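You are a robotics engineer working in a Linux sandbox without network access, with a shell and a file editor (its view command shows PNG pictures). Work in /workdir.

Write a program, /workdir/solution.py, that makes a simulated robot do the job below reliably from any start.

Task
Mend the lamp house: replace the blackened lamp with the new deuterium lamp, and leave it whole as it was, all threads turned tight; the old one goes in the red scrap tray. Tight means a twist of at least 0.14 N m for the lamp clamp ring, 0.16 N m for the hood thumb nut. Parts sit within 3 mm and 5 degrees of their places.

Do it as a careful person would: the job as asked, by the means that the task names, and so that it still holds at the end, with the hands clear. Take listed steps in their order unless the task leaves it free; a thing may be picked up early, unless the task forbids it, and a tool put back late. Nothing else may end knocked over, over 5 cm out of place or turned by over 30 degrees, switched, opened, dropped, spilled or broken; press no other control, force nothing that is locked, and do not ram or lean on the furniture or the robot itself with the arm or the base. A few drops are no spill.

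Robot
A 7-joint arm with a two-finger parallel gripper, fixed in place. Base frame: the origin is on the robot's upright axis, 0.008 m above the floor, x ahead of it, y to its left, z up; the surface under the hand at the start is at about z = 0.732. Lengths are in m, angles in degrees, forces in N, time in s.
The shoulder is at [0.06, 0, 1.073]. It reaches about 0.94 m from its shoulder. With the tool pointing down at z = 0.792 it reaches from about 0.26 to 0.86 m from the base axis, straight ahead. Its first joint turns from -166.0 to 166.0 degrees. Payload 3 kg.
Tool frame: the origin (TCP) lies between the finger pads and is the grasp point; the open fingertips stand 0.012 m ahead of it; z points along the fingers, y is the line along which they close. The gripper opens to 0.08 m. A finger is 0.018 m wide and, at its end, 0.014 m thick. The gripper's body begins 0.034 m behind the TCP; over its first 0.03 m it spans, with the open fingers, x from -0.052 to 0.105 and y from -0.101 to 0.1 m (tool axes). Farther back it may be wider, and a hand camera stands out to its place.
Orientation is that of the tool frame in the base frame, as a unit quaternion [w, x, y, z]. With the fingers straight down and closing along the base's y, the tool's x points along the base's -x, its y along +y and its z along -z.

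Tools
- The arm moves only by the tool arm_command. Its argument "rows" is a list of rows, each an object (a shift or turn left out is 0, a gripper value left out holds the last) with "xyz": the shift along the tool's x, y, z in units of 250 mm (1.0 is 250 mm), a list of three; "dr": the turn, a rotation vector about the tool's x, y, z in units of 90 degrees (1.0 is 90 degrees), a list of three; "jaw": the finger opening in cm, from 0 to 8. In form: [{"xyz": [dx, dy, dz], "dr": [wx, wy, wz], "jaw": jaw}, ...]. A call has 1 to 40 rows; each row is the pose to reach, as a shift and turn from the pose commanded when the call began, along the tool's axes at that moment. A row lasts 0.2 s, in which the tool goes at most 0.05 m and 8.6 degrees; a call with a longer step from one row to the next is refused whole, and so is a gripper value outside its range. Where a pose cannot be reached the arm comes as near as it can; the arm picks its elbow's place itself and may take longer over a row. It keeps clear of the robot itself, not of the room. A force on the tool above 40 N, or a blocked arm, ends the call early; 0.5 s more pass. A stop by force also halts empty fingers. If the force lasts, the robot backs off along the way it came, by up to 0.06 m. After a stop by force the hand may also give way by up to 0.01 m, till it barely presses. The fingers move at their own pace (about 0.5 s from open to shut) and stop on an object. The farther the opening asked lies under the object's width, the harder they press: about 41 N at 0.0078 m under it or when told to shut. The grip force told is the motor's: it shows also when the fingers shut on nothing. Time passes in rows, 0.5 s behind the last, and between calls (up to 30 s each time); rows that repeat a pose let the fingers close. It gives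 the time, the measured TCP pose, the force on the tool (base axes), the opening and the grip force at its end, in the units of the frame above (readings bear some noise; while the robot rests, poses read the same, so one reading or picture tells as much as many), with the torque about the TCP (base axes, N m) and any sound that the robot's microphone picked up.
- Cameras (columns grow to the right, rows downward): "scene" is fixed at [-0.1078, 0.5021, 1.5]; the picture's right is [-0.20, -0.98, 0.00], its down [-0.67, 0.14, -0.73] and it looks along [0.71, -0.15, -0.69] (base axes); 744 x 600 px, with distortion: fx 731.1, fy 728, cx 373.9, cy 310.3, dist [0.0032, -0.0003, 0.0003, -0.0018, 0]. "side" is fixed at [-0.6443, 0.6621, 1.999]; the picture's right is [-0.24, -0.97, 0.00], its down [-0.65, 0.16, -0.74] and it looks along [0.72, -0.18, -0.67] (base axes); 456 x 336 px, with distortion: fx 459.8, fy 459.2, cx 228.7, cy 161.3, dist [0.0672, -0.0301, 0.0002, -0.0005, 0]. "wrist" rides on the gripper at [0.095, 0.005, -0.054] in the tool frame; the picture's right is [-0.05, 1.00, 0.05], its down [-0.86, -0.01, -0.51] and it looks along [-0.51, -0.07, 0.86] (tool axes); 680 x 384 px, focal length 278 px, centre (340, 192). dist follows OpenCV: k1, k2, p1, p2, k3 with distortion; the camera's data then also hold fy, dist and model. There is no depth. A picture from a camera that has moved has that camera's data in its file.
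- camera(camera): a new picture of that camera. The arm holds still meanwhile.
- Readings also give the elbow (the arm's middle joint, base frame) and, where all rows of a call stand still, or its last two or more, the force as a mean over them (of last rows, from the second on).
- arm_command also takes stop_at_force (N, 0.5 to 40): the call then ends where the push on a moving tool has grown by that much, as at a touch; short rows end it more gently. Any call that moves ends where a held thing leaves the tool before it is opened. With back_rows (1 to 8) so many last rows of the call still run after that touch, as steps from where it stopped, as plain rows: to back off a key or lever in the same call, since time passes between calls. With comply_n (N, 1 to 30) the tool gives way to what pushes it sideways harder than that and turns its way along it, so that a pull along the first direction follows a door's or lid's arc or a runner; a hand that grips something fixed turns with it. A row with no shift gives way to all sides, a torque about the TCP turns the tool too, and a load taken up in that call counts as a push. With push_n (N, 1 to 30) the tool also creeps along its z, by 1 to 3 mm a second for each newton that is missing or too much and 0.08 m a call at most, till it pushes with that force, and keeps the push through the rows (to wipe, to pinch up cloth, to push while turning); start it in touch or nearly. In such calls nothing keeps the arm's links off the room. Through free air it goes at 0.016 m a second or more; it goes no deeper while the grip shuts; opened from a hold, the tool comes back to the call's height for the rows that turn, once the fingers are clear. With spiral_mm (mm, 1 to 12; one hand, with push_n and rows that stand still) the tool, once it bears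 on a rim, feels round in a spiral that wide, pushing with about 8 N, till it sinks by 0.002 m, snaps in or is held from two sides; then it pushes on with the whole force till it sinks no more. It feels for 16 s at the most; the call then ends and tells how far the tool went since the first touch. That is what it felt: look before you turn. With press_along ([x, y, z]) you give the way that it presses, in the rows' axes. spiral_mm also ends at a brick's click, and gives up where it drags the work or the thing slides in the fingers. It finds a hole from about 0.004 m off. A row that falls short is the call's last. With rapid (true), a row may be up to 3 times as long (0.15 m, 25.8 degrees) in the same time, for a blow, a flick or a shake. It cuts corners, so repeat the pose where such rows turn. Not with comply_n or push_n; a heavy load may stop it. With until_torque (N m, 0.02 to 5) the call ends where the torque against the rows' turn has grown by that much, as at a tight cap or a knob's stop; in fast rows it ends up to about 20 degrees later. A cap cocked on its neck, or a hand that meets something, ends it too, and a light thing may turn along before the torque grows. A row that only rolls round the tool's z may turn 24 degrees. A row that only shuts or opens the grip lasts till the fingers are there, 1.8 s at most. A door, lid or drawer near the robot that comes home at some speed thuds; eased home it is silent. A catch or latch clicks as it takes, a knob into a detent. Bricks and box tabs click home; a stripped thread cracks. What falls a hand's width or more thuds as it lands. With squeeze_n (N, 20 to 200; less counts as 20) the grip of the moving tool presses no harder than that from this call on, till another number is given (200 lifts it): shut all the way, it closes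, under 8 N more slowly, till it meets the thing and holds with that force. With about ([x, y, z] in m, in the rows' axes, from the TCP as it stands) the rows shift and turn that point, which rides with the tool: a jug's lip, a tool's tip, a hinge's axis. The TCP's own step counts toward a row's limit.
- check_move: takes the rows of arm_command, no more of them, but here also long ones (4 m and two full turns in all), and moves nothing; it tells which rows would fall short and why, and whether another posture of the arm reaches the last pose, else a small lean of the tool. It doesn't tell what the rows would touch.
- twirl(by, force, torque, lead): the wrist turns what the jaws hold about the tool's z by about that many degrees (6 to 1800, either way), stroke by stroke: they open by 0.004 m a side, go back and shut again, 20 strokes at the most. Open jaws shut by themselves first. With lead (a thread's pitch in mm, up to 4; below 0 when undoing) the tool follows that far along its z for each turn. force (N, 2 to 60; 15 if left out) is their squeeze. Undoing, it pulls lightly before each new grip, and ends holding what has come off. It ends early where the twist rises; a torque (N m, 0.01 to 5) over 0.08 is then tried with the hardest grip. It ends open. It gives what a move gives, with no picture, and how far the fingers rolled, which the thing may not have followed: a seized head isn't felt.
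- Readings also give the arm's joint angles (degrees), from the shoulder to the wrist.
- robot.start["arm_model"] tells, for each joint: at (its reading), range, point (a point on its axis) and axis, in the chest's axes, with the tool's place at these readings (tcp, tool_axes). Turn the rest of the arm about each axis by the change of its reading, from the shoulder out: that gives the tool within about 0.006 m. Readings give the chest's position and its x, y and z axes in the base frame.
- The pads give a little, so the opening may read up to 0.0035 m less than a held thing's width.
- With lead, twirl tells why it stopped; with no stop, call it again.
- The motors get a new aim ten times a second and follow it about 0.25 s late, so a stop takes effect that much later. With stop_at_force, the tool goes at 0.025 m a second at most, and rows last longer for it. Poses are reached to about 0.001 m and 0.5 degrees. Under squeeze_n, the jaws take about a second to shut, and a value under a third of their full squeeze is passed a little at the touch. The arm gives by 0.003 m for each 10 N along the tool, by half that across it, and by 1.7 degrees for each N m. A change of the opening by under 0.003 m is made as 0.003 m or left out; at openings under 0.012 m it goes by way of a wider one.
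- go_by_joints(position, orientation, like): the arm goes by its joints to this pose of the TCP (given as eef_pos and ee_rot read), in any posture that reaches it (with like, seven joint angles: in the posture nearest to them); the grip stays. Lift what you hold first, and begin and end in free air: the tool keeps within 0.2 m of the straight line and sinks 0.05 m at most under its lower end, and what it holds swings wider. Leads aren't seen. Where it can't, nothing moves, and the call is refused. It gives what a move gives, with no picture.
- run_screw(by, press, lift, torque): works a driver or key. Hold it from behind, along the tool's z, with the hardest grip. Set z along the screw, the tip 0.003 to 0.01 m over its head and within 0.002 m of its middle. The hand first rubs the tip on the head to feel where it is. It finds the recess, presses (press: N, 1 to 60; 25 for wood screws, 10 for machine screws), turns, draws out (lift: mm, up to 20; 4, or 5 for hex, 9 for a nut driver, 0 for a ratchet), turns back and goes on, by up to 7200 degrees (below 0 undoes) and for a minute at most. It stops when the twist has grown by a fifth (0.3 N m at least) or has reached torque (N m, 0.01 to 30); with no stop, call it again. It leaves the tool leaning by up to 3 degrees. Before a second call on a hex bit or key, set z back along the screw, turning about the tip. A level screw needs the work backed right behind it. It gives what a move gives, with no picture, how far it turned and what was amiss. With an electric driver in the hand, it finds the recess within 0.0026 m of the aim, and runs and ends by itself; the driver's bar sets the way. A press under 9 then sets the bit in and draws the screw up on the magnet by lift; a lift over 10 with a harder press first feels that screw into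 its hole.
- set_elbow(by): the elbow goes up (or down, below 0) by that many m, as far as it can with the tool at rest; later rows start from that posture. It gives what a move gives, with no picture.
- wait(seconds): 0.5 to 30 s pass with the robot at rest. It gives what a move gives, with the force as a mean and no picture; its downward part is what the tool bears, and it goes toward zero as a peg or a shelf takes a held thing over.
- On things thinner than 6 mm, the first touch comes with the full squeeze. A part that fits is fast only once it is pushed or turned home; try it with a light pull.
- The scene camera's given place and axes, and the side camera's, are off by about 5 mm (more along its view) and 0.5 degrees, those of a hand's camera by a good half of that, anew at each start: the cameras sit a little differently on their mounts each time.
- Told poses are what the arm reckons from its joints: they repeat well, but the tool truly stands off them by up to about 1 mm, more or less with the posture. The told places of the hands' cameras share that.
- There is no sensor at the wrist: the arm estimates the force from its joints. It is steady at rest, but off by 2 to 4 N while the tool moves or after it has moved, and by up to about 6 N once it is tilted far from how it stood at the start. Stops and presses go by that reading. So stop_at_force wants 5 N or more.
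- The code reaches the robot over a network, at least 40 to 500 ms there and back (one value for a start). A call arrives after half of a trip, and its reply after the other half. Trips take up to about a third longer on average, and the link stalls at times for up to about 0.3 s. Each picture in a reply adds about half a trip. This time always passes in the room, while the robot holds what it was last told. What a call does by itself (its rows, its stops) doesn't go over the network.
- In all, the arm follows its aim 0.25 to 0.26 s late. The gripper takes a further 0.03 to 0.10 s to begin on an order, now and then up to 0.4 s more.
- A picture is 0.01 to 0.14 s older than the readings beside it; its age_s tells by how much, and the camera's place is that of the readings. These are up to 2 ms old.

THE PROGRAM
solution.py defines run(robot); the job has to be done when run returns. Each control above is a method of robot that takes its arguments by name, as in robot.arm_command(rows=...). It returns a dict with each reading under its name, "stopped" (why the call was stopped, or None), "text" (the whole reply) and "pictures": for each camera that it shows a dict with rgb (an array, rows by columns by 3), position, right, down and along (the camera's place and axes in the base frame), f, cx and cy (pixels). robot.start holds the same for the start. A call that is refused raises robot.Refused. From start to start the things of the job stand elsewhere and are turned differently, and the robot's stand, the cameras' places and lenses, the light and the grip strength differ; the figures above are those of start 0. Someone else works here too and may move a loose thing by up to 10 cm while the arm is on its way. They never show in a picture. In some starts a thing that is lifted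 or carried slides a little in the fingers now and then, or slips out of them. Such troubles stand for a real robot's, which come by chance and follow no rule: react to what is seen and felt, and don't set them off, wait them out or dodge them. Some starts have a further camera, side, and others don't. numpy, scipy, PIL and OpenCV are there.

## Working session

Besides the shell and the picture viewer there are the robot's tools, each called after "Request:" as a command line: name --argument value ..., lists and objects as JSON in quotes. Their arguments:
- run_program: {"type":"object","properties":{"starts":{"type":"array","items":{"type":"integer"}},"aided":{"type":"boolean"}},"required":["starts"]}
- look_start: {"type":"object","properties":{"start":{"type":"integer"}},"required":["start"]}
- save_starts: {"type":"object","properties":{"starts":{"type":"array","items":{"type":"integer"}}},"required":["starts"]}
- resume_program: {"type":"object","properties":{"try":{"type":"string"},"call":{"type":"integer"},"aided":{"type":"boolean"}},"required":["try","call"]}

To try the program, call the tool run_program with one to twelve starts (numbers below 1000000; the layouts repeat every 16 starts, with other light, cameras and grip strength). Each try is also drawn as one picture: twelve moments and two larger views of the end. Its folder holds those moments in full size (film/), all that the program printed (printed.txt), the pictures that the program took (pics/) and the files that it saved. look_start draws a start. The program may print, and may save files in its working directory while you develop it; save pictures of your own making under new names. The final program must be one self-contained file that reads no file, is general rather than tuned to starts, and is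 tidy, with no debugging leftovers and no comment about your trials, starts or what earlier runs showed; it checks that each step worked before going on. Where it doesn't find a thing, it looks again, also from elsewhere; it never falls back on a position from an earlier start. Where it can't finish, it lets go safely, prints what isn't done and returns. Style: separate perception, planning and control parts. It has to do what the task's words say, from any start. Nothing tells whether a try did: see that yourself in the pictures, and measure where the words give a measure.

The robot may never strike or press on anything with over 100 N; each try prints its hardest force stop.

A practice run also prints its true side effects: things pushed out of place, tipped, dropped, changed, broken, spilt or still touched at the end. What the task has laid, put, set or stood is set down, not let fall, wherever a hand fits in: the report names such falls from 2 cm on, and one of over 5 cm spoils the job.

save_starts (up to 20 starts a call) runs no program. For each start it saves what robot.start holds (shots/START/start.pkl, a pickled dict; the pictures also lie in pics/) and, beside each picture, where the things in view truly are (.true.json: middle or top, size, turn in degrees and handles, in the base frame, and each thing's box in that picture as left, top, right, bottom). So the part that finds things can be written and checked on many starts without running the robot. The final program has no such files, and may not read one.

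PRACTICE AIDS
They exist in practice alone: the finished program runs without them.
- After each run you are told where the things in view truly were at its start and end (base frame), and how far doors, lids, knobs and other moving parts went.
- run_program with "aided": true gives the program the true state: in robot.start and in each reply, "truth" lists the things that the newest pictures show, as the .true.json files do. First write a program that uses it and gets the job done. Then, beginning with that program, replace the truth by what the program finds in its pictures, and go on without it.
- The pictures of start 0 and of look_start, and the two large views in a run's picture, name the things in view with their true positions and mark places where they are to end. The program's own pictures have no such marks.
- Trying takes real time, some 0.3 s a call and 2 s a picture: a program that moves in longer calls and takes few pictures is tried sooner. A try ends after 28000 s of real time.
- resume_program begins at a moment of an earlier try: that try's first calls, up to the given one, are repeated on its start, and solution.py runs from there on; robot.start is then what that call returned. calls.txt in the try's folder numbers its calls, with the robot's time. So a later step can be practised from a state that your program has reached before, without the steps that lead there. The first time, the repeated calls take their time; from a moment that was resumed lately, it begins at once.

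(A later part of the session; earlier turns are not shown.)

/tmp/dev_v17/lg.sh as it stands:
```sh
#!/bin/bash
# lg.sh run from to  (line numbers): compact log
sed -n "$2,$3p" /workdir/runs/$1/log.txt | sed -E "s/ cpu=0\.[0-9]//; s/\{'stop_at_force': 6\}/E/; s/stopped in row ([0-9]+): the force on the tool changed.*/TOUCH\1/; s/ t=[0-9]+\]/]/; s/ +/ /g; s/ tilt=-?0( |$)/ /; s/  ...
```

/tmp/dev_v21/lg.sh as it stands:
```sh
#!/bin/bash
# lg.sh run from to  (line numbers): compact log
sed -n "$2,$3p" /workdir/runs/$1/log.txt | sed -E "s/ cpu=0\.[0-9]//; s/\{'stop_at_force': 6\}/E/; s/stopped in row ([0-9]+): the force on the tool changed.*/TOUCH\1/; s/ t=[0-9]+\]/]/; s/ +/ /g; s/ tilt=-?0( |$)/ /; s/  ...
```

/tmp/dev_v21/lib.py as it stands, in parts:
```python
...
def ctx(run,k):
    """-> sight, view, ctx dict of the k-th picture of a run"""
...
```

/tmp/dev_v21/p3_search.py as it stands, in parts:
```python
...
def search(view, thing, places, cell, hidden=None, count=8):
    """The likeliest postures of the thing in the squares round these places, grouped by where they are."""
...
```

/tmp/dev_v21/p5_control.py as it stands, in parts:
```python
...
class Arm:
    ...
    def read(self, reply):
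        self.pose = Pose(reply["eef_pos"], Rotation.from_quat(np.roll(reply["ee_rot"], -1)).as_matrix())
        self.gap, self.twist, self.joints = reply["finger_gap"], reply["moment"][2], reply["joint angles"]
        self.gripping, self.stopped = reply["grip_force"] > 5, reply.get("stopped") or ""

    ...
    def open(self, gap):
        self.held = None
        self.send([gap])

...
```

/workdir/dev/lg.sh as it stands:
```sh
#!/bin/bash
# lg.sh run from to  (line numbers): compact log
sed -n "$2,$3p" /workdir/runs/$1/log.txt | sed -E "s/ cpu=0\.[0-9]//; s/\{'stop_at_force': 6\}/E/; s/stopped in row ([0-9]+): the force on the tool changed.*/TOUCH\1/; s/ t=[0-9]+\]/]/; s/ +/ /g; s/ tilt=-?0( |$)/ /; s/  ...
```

View /tmp/lampclose.png

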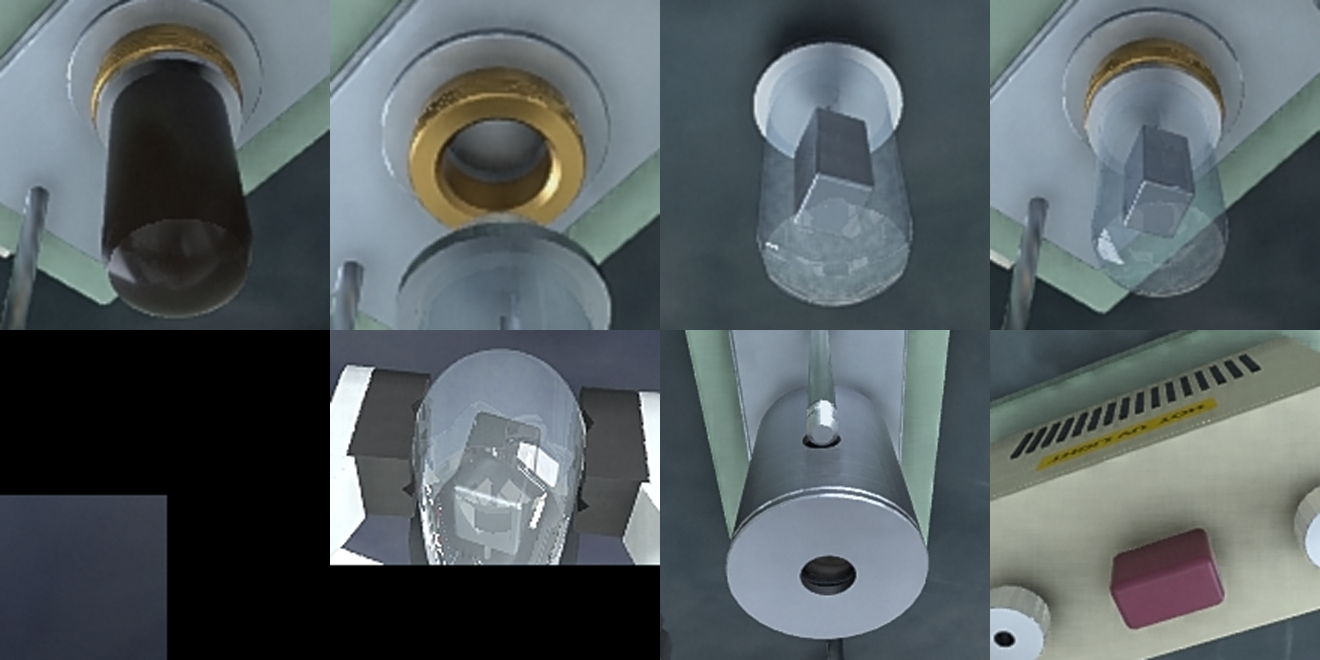

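```bash
cd /workdir && python3 - <<'EOF'
exec(open('/workdir/dev/lib.py').read())
a='021_start22'
ims=[ctx(a,k)[1].rgb[:,140:540] for k in (2,3,4,5)]
Image.fromarray(np.hstack(ims)).save('/tmp/hoodsides.png')
EOF
n=$(grep -n "STEP 9" runs/021_start34/log.txt | head -1 | cut -d: -f1); dev/lg.sh 021_start34 $n $((n+130)) 170 | grep -E "slipp|left the|look_for|inspect|grasp |parking|land |finds"; n=$(grep -n "STEP 9" runs/021_start28/log.txt | head -1 | cut -d: -f1); dev/lg.sh 021_start28 $((n+18)) $((n+42)) 170
```

```text
[396] grasp heat shield@[447.8 200.9 733.3] yaw=-47.7 tilt=0.0 [606.5 440.4 764.7] spin=-78 tilt=180 -> [447.8 200.9 794.3] spin=-37 
[398] grasp heat shield@[447.0 201.1 733.3] yaw=-47.1 tilt=0.0 [606.5 440.4 764.7] spin=-78 tilt=180 -> [447.0 201.1 794.3] spin=-37 
[406] . 14 [572.3 370.8 882.4] spin=-39 e=[0.0 0.0 0.0] F=[-1.1 0.0 -1.7] Mz=0.2 gap=40.3 stopped in row 10: the held thing left the tool; the commanded pose is 
[406] approach base MISHAP the heat shield slipped out of the fingers
[406] set_in heat shield MISHAP the heat shield slipped out of the fingers
[409] finds heat shield@[571.7 370.8 821.1] yaw=-41.4 tilt=0.1 -> ((0.5846, heat shield@[309.3 526.1 761.2] yaw=-116.0 tilt=90.0), (0.5269, heat shield@[294.2 534.3 761.2
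[413] finds heat shield@[309.3 526.1 761.2] yaw=-116.0 tilt=90.0 -> ((0.7969, heat shield@[282.6 539.6 761.2] yaw=-117.9 tilt=90.0))
[413] finds heat shield@[309.3 526.1 761.2] yaw=-116.0 tilt=90.0 -> ((0.8344, heat shield@[249.4 476.9 761.2] yaw=61.8 tilt=90.0))
[413] inspect heat shield@[309.3 526.1 761.2] yaw=-116.0 tilt=90.0 -> heat shield@[249.5 476.5 761.2] yaw=62.2 tilt=90.0 cpu=1.6
[413] look_for heat shield@[571.7 370.8 821.1] yaw=-41.4 tilt=0.1 -> heat shield@[249.5 476.5 761.2] yaw=62.2 tilt=90.0 cpu=4.3
[413] grasp heat shield@[249.5 476.5 761.2] yaw=-27.8 tilt=90.0 [606.5 440.4 764.7] spin=-78 tilt=180 -> [277.9 530.5 761.2] spin=-5 tilt=55
[415] grasp heat shield@[249.2 476.1 761.2] yaw=-27.9 tilt=90.0 [606.5 440.4 764.7] spin=-78 tilt=180 -> [277.8 530.1 761.2] spin=-6 tilt=55
[422] parking heat shield@[35.5 0.0 50.6] yaw=-90.1 tilt=144.9 -> [207.1 520.2 795.1] spin=60 tilt=-35
[427] land [207.1 520.2 795.1] spin=60 tilt=-35 -> -0.0009
[430] grasp heat shield@[207.3 520.6 733.3] yaw=44.3 tilt=0.0 [606.5 440.4 764.7] spin=-78 tilt=180 -> [207.3 520.6 794.3] spin=82 
[432] grasp heat shield@[208.1 520.2 733.3] yaw=45.0 tilt=0.0 [606.5 440.4 764.7] spin=-78 tilt=180 -> [208.1 520.2 794.3] spin=82 
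[445] land [606.5 440.8 825.4] spin=33 -> 0.0006
[450] grasp hood@[627.5 60.0 733.3] yaw=-69.1 tilt=0.0 [606.4 440.6 758.5] spin=-78 tilt=180 -> [627.5 60.0 834.0] spin=105 
[452] grasp hood@[627.5 60.2 733.3] yaw=-69.2 tilt=0.0 [606.4 440.6 758.5] spin=-78 tilt=180 -> [627.5 60.2 834.0] spin=105 
[464] land [606.4 440.6 859.0] spin=102 -> 0.0005
[369] grasp heat shield@[303.5 349.1 743.7] yaw=-40.1 tilt=0.0 [422.8 587.2 774.7] spin=-96 tilt=180 -> [303.5 349.1 803.8] spin=-33 
[370] . 3 [303.9 348.5 838.7] spin=-33 e=[0.4 -0.6 -0.1] F=[0.2 -1.2 0.6] Mz=0.1 gap=79.9 
[371] PIC 46 wrist
[371] fit track 0.89 heat shield d=[0.1 -0.1 0.0] [0.0 0.0 -0.4]
[371] grasp heat shield@[303.6 349.0 743.7] yaw=-40.4 tilt=0.0 [422.8 587.2 774.7] spin=-96 tilt=180 -> [303.6 349.0 803.8] spin=-33 
[371] approach heat shield -> [303.6 349.0 803.8] spin=-33 cpu=5.1
[372] . 2 [303.9 348.5 838.8] spin=-33 e=[0.3 -0.5 -0.0] F=[0.2 -1.2 0.6] Mz=0.09 gap=79.9 
[373] . 1 [303.9 348.5 838.8] spin=-33 e=[0.3 -0.5 -0.0] F=[0.2 -1.2 0.6] Mz=0.09 gap=69.0 
[374] . 9 E [303.8 348.7 804.0] spin=-33 e=[0.2 -0.3 0.2] F=[-0.2 1.1 2.0] Mz=0.14 gap=69.0 
[375] . 2 {'squeeze_n': 30} [303.7 348.6 804.1] spin=-33 e=[0.1 -0.4 0.3] F=[0.1 1.1 2.1] Mz=0.16 gap=55.4 g=30.6 
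[375] take_hold heat shield [422.8 587.2 774.7] spin=-96 tilt=180 -> heat shield@[303.6 349.0 743.7] yaw=-40.4 tilt=0.0 cpu=5.1
[376] PIC 47 wrist heat shield:true-est=[-1 0 0] tilt 0/0
[376] fit learn_grip 0.90 heat shield d=[0.0 -0.2 -0.2] [-0.0 -0.0 0.0]
[377] . 6 {'stop_at_force': 14} [303.1 348.5 823.8] spin=-33 e=[-0.5 -0.5 -0.0] F=[-0.2 -0.2 -0.5] Mz=-0.18 gap=55.4 g=30.8 
[378] PIC 48 wrist heat shield:true-est=[-0 0 -1] tilt 0/0
[378] pick heat shield [422.8 587.2 774.7] spin=-96 tilt=180 -> None cpu=5.2
[379] . 13 [422.8 587.0 919.8] spin=-33 e=[0.0 -0.1 -0.3] F=[-2.0 0.8 0.4] Mz=-0.09 gap=55.4 g=30.3 
[380] PIC 49 wrist heat shield:true-est=[-1 0 -1] tilt 0/0
[380] fit follow_house 0.93 base d=[0.0 -0.1 0.0] [0.0 0.0 -0.1]
[380] fit follow_house 0.93 base d=[0.0 -0.1 0.0] [0.0 0.0 -0.1]
[380] approach base -> [422.7 587.1 835.1] spin=-33 
[381] . 2 [422.6 587.0 920.0] spin=-33 e=[-0.2 -0.1 -0.1] F=[-2.0 0.9 0.4] Mz=-0.09 gap=55.4 g=30.4 
[382] . 27 E [422.4 587.7 841.0] spin=-33 e=[-0.4 0.6 -0.1] F=[-0.2 -0.4 1.1] Mz=0.06 gap=55.4 g=29.5 
[383] . 13 E [422.8 587.3 835.7] spin=-33 e=[0.0 0.2 -0.0] F=[-1.4 -0.7 2.0] Mz=0.07 gap=55.4 g=30.3 TOUCH8
[383] land [422.7 587.1 835.1] spin=-33 -> 0.0006
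```

View /tmp/hoodsides.png

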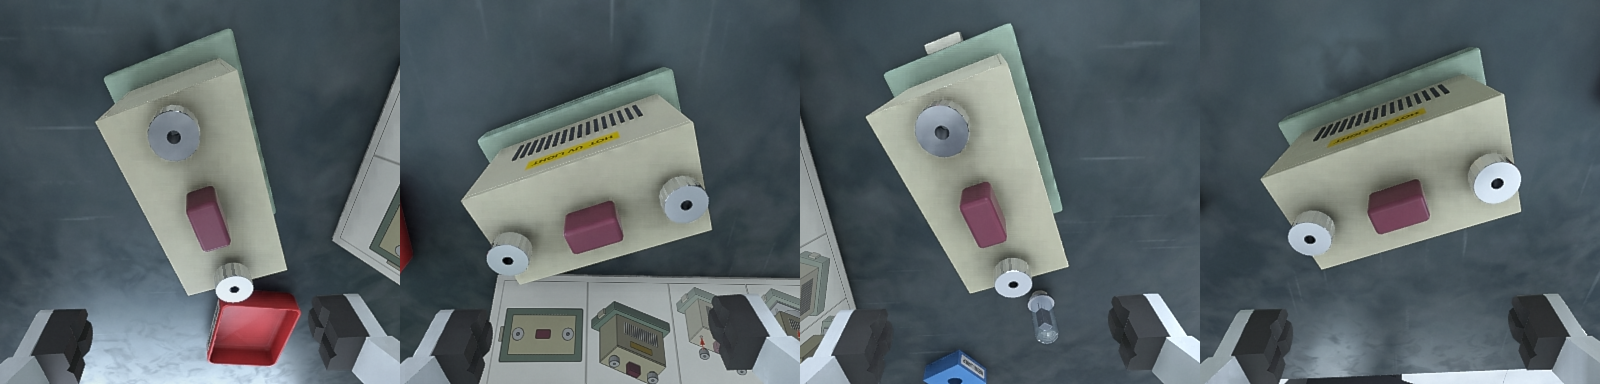

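```bash
cd /workdir && cat > dev/scan.py <<'EOF'
# oddities in logs
import sys,re,glob,numpy as np
for d in sorted(glob.glob(f'/workdir/runs/{sys.argv[1]}_*')):
    o=[];st=0;lands=[];lo={}
    for l in open(d+'/log.txt'):
        n=l[1:].split()[0] if l[0]=='[' else ''
        if ' STEP ' in l:
            if len(lands)>1: o.append(f's{st} lands {lands}')
            st=l.split()[3]; lands=[]
        m=re.search(r'fit (\w+) (\S+) (.*?) d=\[(.*?)\]',l)
        if m:
            dd=np.linalg.norm([float(x) for x in m[4].split()])
            if m[1] in('track','follow_house','on_seat','learn_grip','measure_house','find_house','align_scene','find_leaflet'):
                if float(m[2])<(.6 if m[1]=='learn_grip' else .68): o.append(f'{n}:{m[1]} {m[3]} {m[2]}')
            if m[1]=='track' and dd>6 or m[1]=='follow_house' and dd>2.5: o.append(f'{n}:{m[1]} {m[3]} d{dd:.0f}')
        m=re.search(r' land .*-> (\S+)',l)
        if m:
            lands.append(round(float(m[1])*1e3,1))
            if abs(lands[-1])>2 and len(lands)==1: o.append(f'{n}:s{st} land {lands[-1]}')
        if re.search(r' (lose|follow_grip) ',l): o.append(f'{n}:s{st} '+' '.join(l.split()[2:5]).split('@')[0].replace(' -> True','').replace(' ->',''))
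        if 'MISHAP' in l and (not o or l.split('MISHAP')[1].strip() not in o[-1]): o.append(f'{n}:'+l.split('MISHAP')[1].strip())
    print(d.split('_start')[1],'|',' | '.join(o))
EOF
python3 dev/scan.py 021; python3 dev/scan.py 019 | cut -c1-420
```

```text
17 | 89:learn_grip right nut 0.48 | 289:on_seat new lamp 0.66 | 297:the clamp ring slipped out of the fingers | 297:s8 lose clamp ring | 402:follow_house base d3
19 | 286:track tray d7 | 314:on_seat new lamp 0.67 | 462:track left nut d7
20 | 263:track tray 0.61 | 289:on_seat new lamp 0.66 | 401:follow_house base d3
22 | 279:s8 follow_grip
23 | 120:the hood slipped out of the fingers | 120:s3 lose hood | 147:track new lamp d9 | 284:track tray 0.65 | 319:track holder d8 | 327:on_seat new lamp 0.65 | s7 lands [0.3, -0.1] | 330:track clamp ring 0.00 | 330:track clamp ring d16 | 330:s8 lose clamp ring | 467:s11 follow_grip
24 | 228:track tray 0.62 | 235:track tray 0.59
27 | 265:track tray 0.67 | 291:on_seat new lamp 0.67
28 | 249:track tray d6 | 363:track heat shield 0.08 | 363:track heat shield d20 | 363:s9 lose heat shield | 399:follow_house base d3
29 | 
30 | 27:track new lamp d7 | 275:on_seat new lamp 0.64 | 277:track clamp ring 0.00 | 277:s8 lose clamp ring
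34 | 253:track tray 0.58 | 253:track tray d7 | 255:track tray 0.57 | s7 lands [-0.1, -0.1, -0.2] | 406:the heat shield slipped out of the fingers | 406:s9 lose heat shield | s9 lands [-0.9, 0.6] | 522:s12 land 2.4
7 | 26:track new lamp d8 | 61:the left nut slipped out of the fingers | 61:s1 lose left nut | 270:track tray 0.62 | 286:learn_grip new lamp 0.56 | 298:track new lamp 0.62 | 315:on_seat new lamp 0.58 | s7 lands [-0.0, -0.3]
0 | 
1 | 111:track tray d8 | 299:on_seat new lamp 0.65 | s11 lands [0.4, -0.4]
10 | 27:track new lamp d10 | 114:the hood slipped out of the fingers | 114:s3 lose hood | 150:s4 land 20.4 | 172:s4 lose heat shield | 172:there is no place for the heat shield on the table | s4 lands [20.4, 20.1, 19.7, 19.9, 20.3, 19.0] | 295:track tray d11 | 306:track holder d7 | 448:follow_house base d3
14 | 255:track new lamp 0.67 | 274:track clamp ring 0.00 | 274:s8 lose clamp ring | 465:the left nut slipped out of the fingers | 465:s12 lose left nut
15 | 265:track tray 0.65 | 274:track holder d7
18 | 12:s0 lose new lamp | 26:on_seat new lamp 0.00 | 290:s7 land -2.5 | 296:track new lamp 0.64 | 330:on_seat new lamp 0.64 | s7 lands [-2.5, -0.2, -0.2] | 460:learn_grip right nut 0.53
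2 | 63:s1 follow_grip | 253:track holder d7 | 271:track tray 0.67 | 305:the arm fell short of its pose | s7 lands [-1.2, -0.4] | 334:on_seat new lamp 0.63 | 489:track right nut 0.11 | 489:track right nut d18 | 489:s11 lose right nut | 510:s11 land 2.4
3 | 112:track tray d9 | 289:track tray d7 | 317:on_seat new lamp 0.67
5 | 105:the hood slipped out of the fingers | 105:s3 lose hood | 284:on_seat new lamp 0.65 | 294:the clamp ring slipped out of the fingers | 294:s8 lose clamp ring | 430:learn_grip right nut 0.57
7 | 27:track new lamp d8 | 137:the heat shield slipped out of the fingers | 137:s4 lose heat shield | 284:track tray 0.61 | 292:the arm fell short of its pose
8 | 229:track tray 0.63 | 401:follow_house base d3 | 405:s10 land 8.0 | s10 lands [8.0, 9.7, 9.2, 8.0, 0.7]
9 | 248:track tray d7 | 276:on_seat new lamp 0.65 | s11 lands [1.9, 2.0]
```

```bash
cd /workdir && ls && ls dev && wc -l dev/p*.py solution.py && cat dev/build.py
```

```text
dev
pics
runs
shots
solution.py
start0
build.py
debug.py
dims.py
e1.py
e10.py
e11.py
e2.py
e3.py
e4.py
e5.py
e6.py
e7.py
e8.py
e9.py
ed.py
fh.py
h1.py
hand.py
held.py
lg.sh
lib.py
mont.py
p0_head.py
p1_shapes.py
p2_percept.py
p3_search.py
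p4_plan.py
p5_control.py
p6_job.py
plan_test.py
scan.py
summ.py
tools.py
tw.py
xlib.py
ylib.py
   358 dev/p0_head.py
    79 dev/p1_shapes.py
   248 dev/p2_percept.py
   377 dev/p3_search.py
   326 dev/p4_plan.py
   223 dev/p5_control.py
   330 dev/p6_job.py
    56 dev/plan_test.py
  2045 solution.py
  4042 total
# build.py final | build.py dev [last=N] [state=runs/X/stateN.pkl] [hook=file]
import sys,glob,base64,pickle
o=dict(a.split('=') for a in sys.argv[2:])
s=''.join(open(f).read() for f in sorted(glob.glob('/workdir/dev/p[0-9]_*.py')))
if sys.argv[1]=='dev':
    st=open(o['state'],'rb').read() if 'state' in o else None
    if st: print('resume at call',pickle.loads(st)['n'])
    s+=open('/workdir/dev/debug.py').read()+f"LAST = {o.get('last')}\nSTATE = {st and base64.b64encode(st)!r}\n"
    if 'hook' in o: s+=open(o['hook']).read()
open('/workdir/solution.py','w').write(s); compile(s,'solution.py','exec'); print(s.count('\n'),'lines')
```

```bash
cd /workdir && cat dev/p0_head.py dev/p1_shapes.py
```

```text
"""Replace the blackened lamp of the lamp house with the new one.

The house is taken apart (thumb nuts, hood, heat shield, clamp ring), the lamps
are changed, and it is put together again in the order of its leaflet.

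  perception  fits edge models of the parts to the pictures
  planning    chooses grasps, parking places and paths that are clear
  control     turns poses into rows for the arm, and works the threads
  job         the steps, each of them checked before the next

Lengths are in m and angles in degrees.
"""
import copy
import itertools
from collections import Counter, namedtuple
from functools import cached_property, lru_cache, partial

import cv2
import numpy as np
from scipy.spatial.transform import Rotation


class Mishap(Exception):
    """A step went wrong in a way that another attempt may mend, up to `times` times."""

    times = 4


class Slip(Mishap):
    """The part that was held has left the fingers."""

    times = 15

    def __init__(self, part):
        super().__init__(f"the {part.name} slipped out of the fingers")
        self.part = part


class Moved(Mishap):
    """The lamp house has to be found anew."""


# =============================================================================
# Geometry
# =============================================================================

UP = np.array([0.0, 0.0, 1.0])


def turn(axis, degrees):
    return Rotation.from_euler(axis, degrees, degrees=True).as_matrix()


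def from_rotvec(degrees):
    return Rotation.from_rotvec(degrees, degrees=True).as_matrix()


def to_rotvec(matrix):
    return Rotation.from_matrix(matrix).as_rotvec(degrees=True)


def wrap(angle, period=360.0):
    return (angle + period / 2) % period - period / 2


def heading(vector):
    return float(np.degrees(np.arctan2(vector[1], vector[0])))


def length(vector):
    return float(np.linalg.norm(vector))


def unit(vector):
    return vector / length(vector)


def at_height(point, z):
    return np.array([point[0], point[1], z])


def angle_between(a, b):
    return float(np.degrees(np.arccos(np.clip(a @ b, -1, 1))))


def swing(a, b):
    """The shortest turn that takes direction a to direction b."""
    return Rotation.align_vectors([b], [a])[0].as_matrix()


class Pose:
    """A rigid placement: the origin p and the axes, as the columns of R."""

    def __init__(self, p=(0.0, 0.0, 0.0), R=np.eye(3)):
        self.p = np.array(p, float)
        self.R = np.array(R, float)

    def __matmul__(self, other):
        return Pose(self.p + self.R @ other.p, self.R @ other.R)

    def inverse(self):
        return Pose(-self.R.T @ self.p, self.R.T)

    def apply(self, points):
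        return np.asarray(points) @ self.R.T + self.p

    def local(self, points):
        return (np.asarray(points) - self.p) @ self.R

    def shifted(self, by):
        return Pose(self.p + by, self.R)

    @property
    def yaw(self):
        return heading(self.R[:, 0])

    @property
    def tilt(self):
        return angle_between(self.R[:, 2], UP)


def turn_between(a, b):
    return length(to_rotvec(a.R.T @ b.R))


def is_near(a, b, distance, angle):
    return length(a.p - b.p) < distance and turn_between(a, b) < angle


def part_way(start, goal, share):
    return Pose(start.p + share * (goal.p - start.p), start.R @ from_rotvec(share * to_rotvec(start.R.T @ goal.R)))


def spread(low, high, spacing):
    """The middles of equal pieces of an interval, about `spacing` apart."""
    n = max(1, int(round((high - low) / spacing)))
    return low + (np.arange(n) + 0.5) * (high - low) / n


def circle(centre, a, b, spacing):
    """Points and tangents of the circle that the radius vectors a and b span."""
    t = spread(0, 2 * np.pi, min(spacing / length(a), 0.4))[:, None]
    return centre + np.cos(t) * a + np.sin(t) * b, (np.cos(t) * b - np.sin(t) * a) / length(a)


def slab(start, way, low, high):
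    """The stretch of the lines start + t * way that lies between two planes."""
    way = np.where(np.abs(way) < 1e-9, 1e-9, way)
    a, b = (low - start) / way, (high - start) / way
    return np.minimum(a, b), np.maximum(a, b)


class Box:
    """A block round the z axis. `weight` tells how far its edges are trusted."""

    def __init__(self, half_x, half_y, z0, z1, weight=1.0, x=0.0, y=0.0, opaque=True):
        self.centre = np.array([x, y, (z0 + z1) / 2])
        self.half = np.array([half_x, half_y, (z1 - z0) / 2])
        self.weight, self.opaque = weight, opaque

    def edges(self, eye, spacing):
        for axis in range(3):
            along = np.eye(3)[axis]
            t = spread(-self.half[axis], self.half[axis], spacing)[:, None]
            for signs in itertools.product((-1, 1), repeat=2):
                yield self.centre + np.insert(signs, axis, 0) * self.half + t * along, along + 0 * t

    def blocks(self, points, eye, grow):
        near, far = slab(points - self.centre, eye - points, -self.half - grow, self.half + grow)
        return np.maximum(near.max(1), 0) < np.minimum(far.min(1), 1)

    def distance(self, points):
        d = np.abs(points - self.centre) - self.half
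        return np.linalg.norm(np.maximum(d, 0), axis=1) + np.minimum(d.max(1), 0)

    def surface(self, spacing):
        ticks = [np.linspace(-h, h, int(2 * h / spacing) + 2) for h in self.half]
        faces = [np.stack(np.meshgrid(*[t[[0, -1]] if i == axis else t for i, t in enumerate(ticks)]), -1)
                 for axis in range(3)]
        return self.centre + np.vstack([face.reshape(-1, 3) for face in faces])


class Cylinder:
    """An upright cylinder. With `dome`, its top is rounded over that height."""

    def __init__(self, radius, z0, z1, weight=1.0, x=0.0, dome=0.0, opaque=True):
        self.radius, self.z0, self.z1, self.dome = radius, z0, z1, dome
        self.foot = np.array([x, 0.0, 0.0])
        self.weight, self.opaque = weight, opaque

    def edges(self, eye, spacing):
        r, shoulder = self.radius, self.z1 - self.dome
        for z in (self.z0,) if self.dome else (self.z0, self.z1):
            yield circle(self.foot + z * UP, np.array([r, 0, 0]), np.array([0, r, 0]), spacing)
        sight = eye - self.foot
        opening = np.arccos(min(1.0, r / max(length(sight[:2]), 1e-6)))
        z = spread(self.z0, shoulder, spacing)[:, None]
        if opening > 0:
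            for angle in np.arctan2(sight[1], sight[0]) + np.array([-opening, opening]):
                yield self.foot + r * np.array([np.cos(angle), np.sin(angle), 0]) + z * UP, UP + 0 * z
        if self.dome:
            squash = np.array([1.0, 1.0, self.dome / r])
            sight = (sight - shoulder * UP) / squash
            share = min(0.9, r * r / (sight @ sight))
            a, b = np.linalg.svd(sight[None])[2][1:] * r * np.sqrt(1 - share)
            points, tangents = circle(sight * share, a, b, spacing)
            upper = points[:, 2] > 0
            yield self.foot + shoulder * UP + points[upper] * squash, tangents[upper] * squash

    def blocks(self, points, eye, grow):
        start, way = points - self.foot, eye - points
        a = np.sum(way[:, :2] ** 2, 1) + 1e-12
        b = np.sum(start[:, :2] * way[:, :2], 1)
        root = np.sqrt(np.maximum(b * b - a * (np.sum(start[:, :2] ** 2, 1) - (self.radius + grow) ** 2), 0))
        near, far = slab(start[:, 2], way[:, 2], self.z0 - grow, self.z1 - self.dome + grow)
        return np.maximum(np.maximum(near, (-b - root) / a), 0) < np.minimum(np.minimum(far, (root - b) / a), 1)

    def distance(self, points):
        d = np.stack([np.linalg.norm((points - self.foot)[:, :2], axis=1) - self.radius,
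                      np.maximum(self.z0 - points[:, 2], points[:, 2] - self.z1)], 1)
        return np.linalg.norm(np.maximum(d, 0), axis=1) + np.minimum(d.max(1), 0)

    def surface(self, spacing):
        shoulder = self.z1 - self.dome
        rings = [(self.radius, z) for z in np.linspace(self.z0, shoulder, int((shoulder - self.z0) / spacing) + 2)]
        rings += [(r, shoulder + self.dome * np.sqrt(1 - (r / self.radius) ** 2))
                  for r in spread(0, self.radius, spacing)]
        return np.vstack([circle(self.foot + z * UP, np.array([r, 0, 0]), np.array([0, r, 0]), spacing)[0]
                          for r, z in rings])


class Hole:
    """The rim of a hole in a face that looks along `normal`."""

    def __init__(self, radius, centre, normal=UP, weight=1.0):
        self.centre, self.normal, self.weight = np.array(centre, float), np.array(normal, float), weight
        self.span = np.linalg.svd(self.normal[None])[2][1:] * radius

    def edges(self, eye, spacing):
        sight = eye - self.centre
        if sight @ self.normal > 0.25 * length(sight):
            yield circle(self.centre, *self.span, spacing)


class Shape:
    """The solids and holes of a thing at its nominal size, z up from its foot.

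    It looks the same after a turn by `period` about z (0: after any turn).
    `rests` are the turns into the other postures in which it can lie, and
    `colour` is its hue, the spread of that, and its least saturation.
    """

    def __init__(self, solids, holes=(), period=0, rests=(), colour=None, spacing=0.003, grain=0.005):
        self.solids, self.holes, self.spacing = list(solids), list(holes), spacing
        self.period, self.rests, self.colour = period, list(rests), colour
        self.cloud = np.vstack([solid.surface(grain) for solid in solids])
        self.bounds = self.cloud.min(0), self.cloud.max(0)
        self.height = self.cloud[:, 2].max()
        self.radius = np.linalg.norm(self.cloud[:, :2], axis=1).max()
        self.boxy = isinstance(solids[0], Box)

    def edges(self, eye):
        pieces = [(points, tangents, np.full(len(points), part.weight))
                  for part in self.solids + self.holes if part.weight
                  for points, tangents in part.edges(eye, self.spacing)]
        return [np.concatenate(column) for column in zip(*pieces)]

    def blocks(self, points, eye, grow):
        hidden = np.zeros(len(points), bool)
        for solid in self.solids:
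            if solid.opaque or grow > 0:
                hidden |= solid.blocks(points, eye, grow)
        return hidden

    def distance(self, points):
        return np.min([solid.distance(points) for solid in self.solids], axis=0)


class Thing:
    """A shape at a place in the room."""

    def __init__(self, name, shape, pose, scale=1.0):
        self.name, self.shape, self.pose, self.scale = name, shape, pose, scale

    def at(self, pose):
        other = copy.copy(self)
        other.pose = pose
        return other

    def resting(self, R, place):
        """Turned to R, with its middle over `place` and its lowest point at that height."""
        turned = self.at(Pose(R=R))
        return self.at(Pose(place - at_height(turned.middle, turned.bottom), R))

    def postures(self, place, step=15):
        """All the ways in which it can stand or lie there."""
        turns = [turn("z", yaw) for yaw in np.arange(0, self.shape.period or 1, step)]
        turns += [turn("z", yaw) @ R for R in self.shape.rests
                  for yaw in np.arange(0, 360 if abs(R[2, 2]) < 0.99 else self.shape.period or 1, step)]
        return [self.resting(R, place) for R in turns]

    def settled(self, level):
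        """In the nearest posture in which it can rest on a surface at this height."""
        axis = self.pose.R[:, 2]
        if self.shape.boxy:
            ups = [self.pose.R @ R[2] * side for R in self.shape.rests for side in (-1, 1)] + [axis]
        else:
            aside = unit(np.cross(np.cross(axis, UP + 1e-6), axis))
            ups = [axis * R[2, 2] + aside * length(R[2, :2]) for R in self.shape.rests] + [axis]
        upright = swing(max(ups, key=lambda line: line[2]), UP)
        return self.resting(upright @ self.pose.R, at_height(self.middle, level))

    def turned_like(self, other):
        """Of the poses that look the same, the one that is nearest to the other's."""
        poses = [self.pose @ Pose(R=turn("z", yaw)) for yaw in range(0, 360, self.shape.period or 360)]
        return self.at(max(poses, key=lambda pose: np.trace(pose.R.T @ other.pose.R)))

    def nominal(self, points):
        return self.pose.local(points) / self.scale

    @property
    def height(self):
        return self.shape.height * self.scale

    @property
    def radius(self):
        return self.shape.radius * self.scale

    @property
    def middle(self):
        return self.pose.apply(UP * self.height / 2)

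    @property
    def cloud(self):
        return self.pose.apply(self.shape.cloud * self.scale)

    @property
    def bottom(self):
        return self.cloud[:, 2].min()

    @property
    def top(self):
        return self.cloud[:, 2].max()

    def blocks(self, points, eye, grow):
        return self.shape.blocks(self.nominal(points), self.nominal(eye), grow)

    def distance(self, points):
        return self.shape.distance(self.nominal(points)) * self.scale

    def outline(self, eye):
        """Points, tangents and weights of the edges that it does not hide itself."""
        eye = self.nominal(eye)
        points, tangents, weights = self.shape.edges(eye)
        seen = ~self.shape.blocks(points, eye, -0.0002)
        return self.pose.apply(points[seen] * self.scale), tangents[seen] @ self.pose.R.T, weights[seen]


# =============================================================================
# The things and the hand, at their nominal sizes
# =============================================================================

STUD_X, STUD_TOP = 0.0524, 0.1153
BASE_TOP, PLATE_TOP, SOCKET_TOP, HOOD_TOP = 0.0248, 0.0309, 0.0465, 0.1096
TRAY_FLOOR = 0.004
LEAFLET_LEAN = 30
TABLE_ABOUT = 0.74
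SURFACES = {"base": PLATE_TOP, "hood": HOOD_TOP - BASE_TOP, "tray": TRAY_FLOOR, "holder": 0.017}

ON_SIDE, UPSIDE_DOWN = turn("y", 90), turn("y", 180)

BASE = Shape([Box(0.0831, 0.050, 0, BASE_TOP, weight=0.4), Box(0.0624, 0.0315, BASE_TOP, PLATE_TOP),
              Cylinder(0.0238, PLATE_TOP, 0.0359), Cylinder(0.0176, 0.0359, SOCKET_TOP),
              *[Cylinder(0.0028, PLATE_TOP, STUD_TOP, x=x) for x in (-STUD_X, STUD_X)]],
             [Hole(0.0124, (0, 0, SOCKET_TOP))], period=180)
HOOD = Shape([Box(0.0679, 0.0368, 0, 0.0848), Box(0.0148, 0.0083, 0.0848, 0.105, weight=0.5)],
             [Hole(0.0039, (x, 0, 0.0848)) for x in (-STUD_X, STUD_X)], period=180, rests=[turn("x", 90), ON_SIDE])
NUT = Shape([Cylinder(0.0069, 0, 0.0045), Cylinder(0.0117, 0.0045, 0.0166)],
            [Hole(0.003, (0, 0, 0.0166)), Hole(0.003, (0, 0, 0.0001), -UP)], rests=[ON_SIDE, UPSIDE_DOWN], spacing=0.0015)
SHIELD = Shape([Cylinder(0.0275, 0, 0.0703)],
               [Hole(0.0075, (0, 0, 0.0703)), Hole(0.0255, (0, 0, 0), -UP),
                *[Hole(0.0056, turn("z", a) @ (0.0272, 0, 0.0433), turn("z", a)[:, 0]) for a in (0, 90, 180, 270)]],
               period=90, rests=[ON_SIDE, UPSIDE_DOWN])
RING = Shape([Cylinder(0.0224, 0, 0.0185)], [Hole(0.0144, (0, 0, 0.0185)), Hole(0.0185, (0, 0, 0), -UP)],
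             rests=[ON_SIDE, UPSIDE_DOWN], colour=(42, 25, 0.3), spacing=0.002)
NEW_LAMP, OLD_LAMP = (Shape([Cylinder(0.0102, 0, 0.012), Cylinder(0.0169, 0.012, 0.015),
                             Cylinder(0.0135, 0.015, 0.0634, dome=0.009, opaque=dark)],
                            rests=[turn("y", 95)], spacing=0.002) for dark in (False, True))
BULB = Shape([Cylinder(0.009, 0.028, 0.056)])
CLOSED_HOUSE = Shape([Box(0.0831, 0.050, 0, BASE_TOP), Box(0.0679, 0.0368, BASE_TOP, HOOD_TOP),
                      Box(0.0148, 0.0083, HOOD_TOP, 0.130, weight=0.5),
                      *[Cylinder(0.0117, HOOD_TOP, 0.127, weight=0.5, x=x) for x in (-STUD_X, STUD_X)]], period=180)
LEAFLET = Shape([Box(0.227, 0.001, 0, 0.329)], spacing=0.008, grain=0.012)
HOLDER = Shape([Box(0.034, 0.034, 0, 0.023)], [Hole(0.011, (0, 0, 0.023))], period=90, colour=(210, 30, 0.48))
TRAY = Shape([Box(0.057, 0.042, 0, TRAY_FLOOR, weight=0.2),
              *[Box(0.058, 0.001, TRAY_FLOOR, 0.029, y=y) for y in (-0.046, 0.046)],
              *[Box(0.001, 0.043, TRAY_FLOOR, 0.029, x=x) for x in (-0.061, 0.061)]], period=180, colour=(0, 22, 0.5))

# How each part is handled: where its foot sits in the house, how far above its
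# foot it is gripped and how hard, from what lean it settles when it is let go,
# and its thread: the pitch, the height where it begins, and the twist of "tight".
Part = namedtuple("Part", "shape seat grip squeeze settles thread", defaults=[None])
Thread = namedtuple("Thread", "pitch top tight")
PARTS = {
    "left nut": Part(NUT, (-STUD_X, 0, HOOD_TOP), 0.015, 42, 25, Thread(0.001, STUD_TOP, 0.16)),
    "right nut": Part(NUT, (STUD_X, 0, HOOD_TOP), 0.015, 42, 25, Thread(0.001, STUD_TOP, 0.16)),
    "hood": Part(HOOD, (0, 0, BASE_TOP), 0.099, 42, 12),
    "heat shield": Part(SHIELD, (0, 0, PLATE_TOP), 0.060, 30, 15),
    "clamp ring": Part(RING, (0, 0, 0.0415), 0.0215, 32, 25, Thread(0.0015, 0.0457, 0.14)),
    "old lamp": Part(OLD_LAMP, (0, 0, 0.0354), 0.046, 20, 6),
    "new lamp": Part(NEW_LAMP, (0, 0, 0.0354), 0.046, 20, 6),
}
LONGEST_THREAD = 0.011

SHOULDER = np.array([0.06, 0.0, 1.073])


@lru_cache(maxsize=None)
def hand_shape(gap_mm):
    """The gripper with its camera and the wrist behind it, in the tool frame."""
    inner = gap_mm / 2000
    fingers = [Box(half_x, thick / 2, z0, z1, y=side * (inner + thick / 2)) for side in (-1, 1)
               for half_x, thick, z0, z1 in ((0.009, 0.015, -0.008, 0.012), (0.011, 0.028, -0.034, -0.008))]
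    return Shape([*fingers, Box(0.019, 0.101, -0.055, -0.034), Box(0.032, 0.104, -0.105, -0.055),
                  Box(0.013, 0.018, -0.09, -0.045, x=-0.04), Box(0.021, 0.03, -0.085, -0.04, x=0.089),
                  Box(0.04, 0.015, -0.13, -0.07, x=0.06), Cylinder(0.05, -0.30, -0.105)], grain=0.03)


def hand_at(tool, gap):
    return Thing("hand", hand_shape(round(gap * 1000)), tool)


def fingers_at(tool, gap):
    """The part of the hand that its own camera sees."""
    return Thing("hand", Shape(hand_at(tool, gap).shape.solids[:4], grain=0.03), tool)
```

```bash
cd /workdir && cat dev/p2_percept.py
```

```text
# =============================================================================
# Perception
# =============================================================================

MOUNT_ERROR = np.array([0.003, 0.003, 0.003, 0.3, 0.3, 0.3])
SEEN = 0.55

# Freedoms of a fit: standard deviations of the three shifts and the three turns.
SLIDING = (0.01, 0.01, 0, 0, 0, 10)
LEVEL = (0.01, 0.01, 0.004, 0, 0, 10)
ON_AXIS = (0.0003, 0.0003, 0.003, 0, 0, 1)
LOOSE = (0.01, 0.01, 0.004, 4, 4, 10)
ALONG_FINGERS = (0.0001, 0.0003, 0.003, 0, 0, 0.1)
BETWEEN_FINGERS = (0.003, 0.0003, 0.002, 0.3, 4, 0.5)

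Edges = namedtuple("Edges", "points pixels normals weights share")


class View:
    """A picture with its camera. `hand` is the gripper as it stood then."""

    BINS = 8

    def __init__(self, picture):
        self.rgb = np.asarray(picture["rgb"], np.uint8)
        self.size = np.array(self.rgb.shape[1::-1])
        self.focal = np.array([picture["f"], picture.get("fy", picture["f"])], float)
        self.centre = np.array([picture["cx"], picture["cy"]], float) - 0.5
        self.dist = np.array(picture["dist"], float) if picture.get("dist") is not None else np.zeros(5)
        axes = np.array([picture["right"], picture["down"], picture["along"]], float).T
        self.told = Pose(picture["position"], Rotation.from_matrix(axes).as_matrix())
        self.pose = self.told
        self.hand = None
        self._responses = {}

    def mount(self, error):
        """Correct the camera's place by a shift and a turn in its own axes."""
        self.pose = self.told @ Pose(error[:3], from_rotvec(error[3:]))
        return self

    def project(self, points):
        local = self.pose.local(points)
        xy = np.clip(local[..., :2] / np.maximum(local[..., 2:], 1e-3), -3, 3)
        if self.dist.any():
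            k1, k2, p1, p2, k3 = self.dist
            x, y = xy[..., 0], xy[..., 1]
            r2 = np.minimum(x * x + y * y, 1.0)
            radial = 1 + r2 * (k1 + r2 * (k2 + r2 * k3))
            xy = np.stack([x * radial + 2 * p1 * x * y + p2 * (r2 + 2 * x * x),
                           y * radial + 2 * p2 * x * y + p1 * (r2 + 2 * y * y)], -1)
        return xy * self.focal + self.centre

    def on_plane(self, pixels, z):
        """Where the rays through these pixels meet the level plane at height z."""
        xy = ((np.asarray(pixels, float) - self.centre) / self.focal).reshape(-1, 1, 2)
        xy = cv2.undistortPoints(xy, np.eye(3), self.dist)[:, 0]
        rays = np.column_stack([xy, np.ones(len(xy))]) @ self.pose.R.T
        return self.pose.p + rays * (z - self.pose.p[2]) / np.minimum(rays[:, 2:], -1e-3)

    def shows(self, pixels, border=3):
        return np.all((pixels >= border) & (pixels <= self.size - 1 - border), axis=-1)

    def pixel_size(self, point):
        return max(self.pose.local(point)[2], 0.02) / self.focal[0]

    @staticmethod
    def sample(image, pixels):
        pixels = pixels.astype(np.float32)
        return cv2.remap(image, pixels[..., 0], pixels[..., 1], cv2.INTER_LINEAR, borderMode=cv2.BORDER_REPLICATE)

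    @cached_property
    def smooth(self):
        return cv2.GaussianBlur(self.rgb.astype(np.float32), (0, 0), 0.7)

    @cached_property
    def hsv(self):
        return cv2.cvtColor(cv2.GaussianBlur(self.smooth, (0, 0), 0.8) / 255, cv2.COLOR_RGB2HSV)

    def coloured(self, colour):
        hue, leeway, saturation = colour
        return (np.abs(wrap(self.hsv[..., 0] - hue)) < leeway) & (self.hsv[..., 1] > saturation)

    @cached_property
    def dark(self):
        """A mask of the wide dark areas, such as the bare table."""
        grey = self.smooth.mean(2).astype(np.uint8)
        mask = cv2.threshold(grey, 0, 1, cv2.THRESH_BINARY_INV | cv2.THRESH_OTSU)[1]
        return cv2.morphologyEx(mask, cv2.MORPH_OPEN, np.ones((13, 13), np.uint8)) > 0

    @cached_property
    def tensor(self):
        """Per pixel: the colour gradient's xx, xy and yy, and the slope of a faint edge there."""
        gx = cv2.Sobel(self.smooth, cv2.CV_32F, 1, 0, scale=1 / 8)
        gy = cv2.Sobel(self.smooth, cv2.CV_32F, 0, 1, scale=1 / 8)
        xx, xy, yy = (gx * gx).mean(2), (gx * gy).mean(2), (gy * gy).mean(2)
        grain = np.sqrt(np.percentile(xx + yy, 35))
        return np.dstack([xx, xy, yy, 0.8 * grain + 0.012 * self.smooth.mean(2) + 0.2]).astype(np.float32)

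    @cached_property
    def sharp(self):
        """A mask of the pixels on clear edges."""
        xx, _, yy, faint = np.moveaxis(self.tensor, -1, 0)
        return np.sqrt(xx + yy) > 2.5 * faint

    @staticmethod
    def slopes(tensor, nx, ny):
        """The slope across an edge with this normal, and how edge-like it is (0 to 1)."""
        xx, xy, yy, faint = np.moveaxis(tensor, -1, 0)
        across = np.maximum(xx * nx * nx + 2 * xy * nx * ny + yy * ny * ny, 0)
        excess = np.maximum(np.sqrt(across) - 1.5 * np.sqrt(np.maximum(xx + yy - across, 0)), 0) / faint
        return np.sqrt(across), excess ** 2 / (1 + excess ** 2)

    def profiles(self, edges, offsets):
        pixels = edges.pixels[:, None] + offsets[None, :, None] * edges.normals[:, None]
        return self.slopes(self.sample(self.tensor, pixels), edges.normals[:, :1], edges.normals[:, 1:])

    def responses(self, reach):
        """For each direction: how edge-like the picture is within `reach` pixels."""
        if reach not in self._responses:
            calm = cv2.GaussianBlur(self.tensor, (0, 0), 0.8)
            self._responses[reach] = np.array([
                cv2.blur(grown(self.slopes(calm, np.cos(a), np.sin(a))[1], reach), (3, 3))
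                for a in np.arange(self.BINS) * np.pi / self.BINS])
        return self._responses[reach]

    def edges(self, thing, others=None):
        """The thing's edges in this picture. With `others`, only those that are in plain view."""
        points, tangents, weights = thing.outline(self.pose.p)
        pixels = self.project(points)
        along = self.project(points + 1e-4 * tangents) - pixels
        stretch = np.linalg.norm(along, axis=1) + 1e-9
        normals = along[:, ::-1] * [-1, 1] / stretch[:, None]
        weights = weights * np.minimum(stretch * self.pixel_size(thing.middle) / 1e-4, 1)
        seen = np.ones(len(points), bool)
        if others is not None:
            seen = self.shows(pixels)
            nearer = points + 0.015 * (self.pose.p - points)
            for other in others:
                if other.name != thing.name:
                    seen &= ~other.blocks(nearer, self.pose.p, 0.0008)
            if self.hand is not None:
                seen &= ~self.hand.blocks(points, self.pose.p, 0.001)
        return Edges(points[seen], pixels[seen], normals[seen], weights[seen],
                     weights[seen].sum() / (weights.sum() + 1e-9))

    def cover(self, things, grow=3):
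        """A mask of the pixels that these things take up."""
        mask = np.zeros(self.rgb.shape[:2], np.uint8)
        for thing in things:
            for solid in thing.shape.solids:
                points = thing.pose.apply(solid.surface(0.02) * thing.scale)
                points = points[self.pose.local(points)[:, 2] > 0.01]
                if len(points):
                    cv2.fillConvexPoly(mask, cv2.convexHull(np.round(self.project(points)).astype(np.int32)), 1)
        return grown(mask, grow) > 0

    def lines(self, things, grow=2):
        """A mask of the pixels on the edges of these things."""
        mask = np.zeros(self.rgb.shape[:2], np.uint8)
        for thing in things:
            x, y = np.round(self.edges(thing, things).pixels).astype(int).T
            mask[y, x] = 1
        return grown(mask, grow) > 0


def grown(image, pixels):
    return cv2.dilate(image.astype(np.float32), np.ones((2 * pixels + 1, 2 * pixels + 1), np.uint8))


def match(view, thing, others):
    """How well the picture bears out the thing's edges and colour, from 0 to 1."""
    edges = view.edges(thing, others)
    if len(edges.points) < 8:
        return 0.0
    found = view.profiles(edges, np.linspace(-1, 1, 5))[1].max(1)
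    score = np.average(found, weights=edges.weights + 1e-9) * min(1, max(edges.share / 0.3, len(found) / 60))
    if thing.shape.colour:
        score *= min(1, view.coloured(thing.shape.colour)[view.cover([thing], 0)].mean() / 0.1)
    return float(score)


def nearest_edges(view, edges, reach):
    """Along each normal: the offset in pixels of the likeliest edge, and its strength."""
    step = 0.5
    offsets = np.arange(-reach, reach + step / 2, step)
    slope, strength = view.profiles(edges, offsets)
    slope = cv2.GaussianBlur(slope, (5, 1), 0.9)
    peak = np.zeros(slope.shape, bool)
    peak[:, 1:-1] = (slope[:, 1:-1] >= slope[:, :-2]) & (slope[:, 1:-1] > slope[:, 2:])
    merit = peak * strength * np.sqrt(slope) * np.exp(-0.5 * (offsets / (0.6 * reach)) ** 2)
    best = np.clip(merit.argmax(1), 1, len(offsets) - 2)
    rows = np.arange(len(best))
    before, top, after = slope[rows, best - 1], slope[rows, best], slope[rows, best + 1]
    between = np.clip(0.5 * (after - before) / np.maximum(2 * top - before - after, 1e-6), -1, 1)
    return offsets[best] + step * between, (peak * strength)[rows, best]


def fit(views, things, freedoms, others=(), reaches=(5, 4, 3, 2, 2), axes=np.eye(3), scale=0.0, mount=None):
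    """Move the things until their edges lie on those in the pictures.

    A freedom gives how far a thing may shift along and turn about `axes` (six
    standard deviations; 0 holds it). `scale` does that for their common size.
    With `mount`, the hand camera's mounting error is fitted too, and returned.
    """
    sigma = np.concatenate([*freedoms, [scale], MOUNT_ERROR if mount is not None else np.zeros(6)])
    total = np.zeros(len(sigma))
    if mount is not None:
        total[-6:] = mount / MOUNT_ERROR
        views = [view.mount(mount) for view in views]
    degree = np.pi / 180
    for reach in reaches:
        rows, offsets, weights = [], [], []
        for view, (k, thing) in itertools.product(views, enumerate(things)):
            edges = view.edges(thing, [*things, *others])
            if len(edges.points) < 6:
                continue
            offset, strength = nearest_edges(view, edges, reach)
            pull = np.stack([np.sum((view.project(edges.points + 1e-5 * e) - edges.pixels) * edges.normals, 1)
                             for e in np.eye(3)], 1) / 1e-5
            row = np.zeros((len(offset), len(sigma)))
            row[:, 6 * k:6 * k + 3] = pull @ axes
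            row[:, 6 * k + 3:6 * k + 6] = np.cross(edges.points - thing.middle, pull) @ axes * degree
            row[:, -7] = np.sum((edges.points - thing.pose.p) * pull, 1)
            row[:, -6:-3] = -pull @ view.pose.R
            row[:, -3:] = -np.cross(edges.points - view.pose.p, pull) @ view.pose.R * degree
            rows.append(row * sigma)
            offsets.append(offset)
            weights.append(strength * edges.weights)
        if not rows:
            break
        rows, offsets, weights = np.vstack(rows), np.concatenate(offsets), np.concatenate(weights)
        change = np.zeros(len(sigma))
        for tolerance in reach * np.array([1.0, 0.5, 0.3, 0.25]):
            trust = weights / (1 + ((offsets - rows @ change) / tolerance) ** 2)
            change = np.linalg.solve(rows.T @ (rows * trust[:, None]) + np.eye(len(sigma)),
                                     rows.T @ (trust * offsets) - total)
        total += change
        change *= sigma
        for k, thing in enumerate(things):
            shift, spin = axes @ change[6 * k:6 * k + 3], from_rotvec(axes @ change[6 * k + 3:6 * k + 6])
            thing.pose = Pose(thing.middle + shift + spin @ (thing.pose.p - thing.middle), spin @ thing.pose.R)
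            thing.scale *= 1 + change[-7]
        if mount is not None:
            mount = total[-6:] * MOUNT_ERROR
            views = [view.mount(mount) for view in views]
    return mount
```

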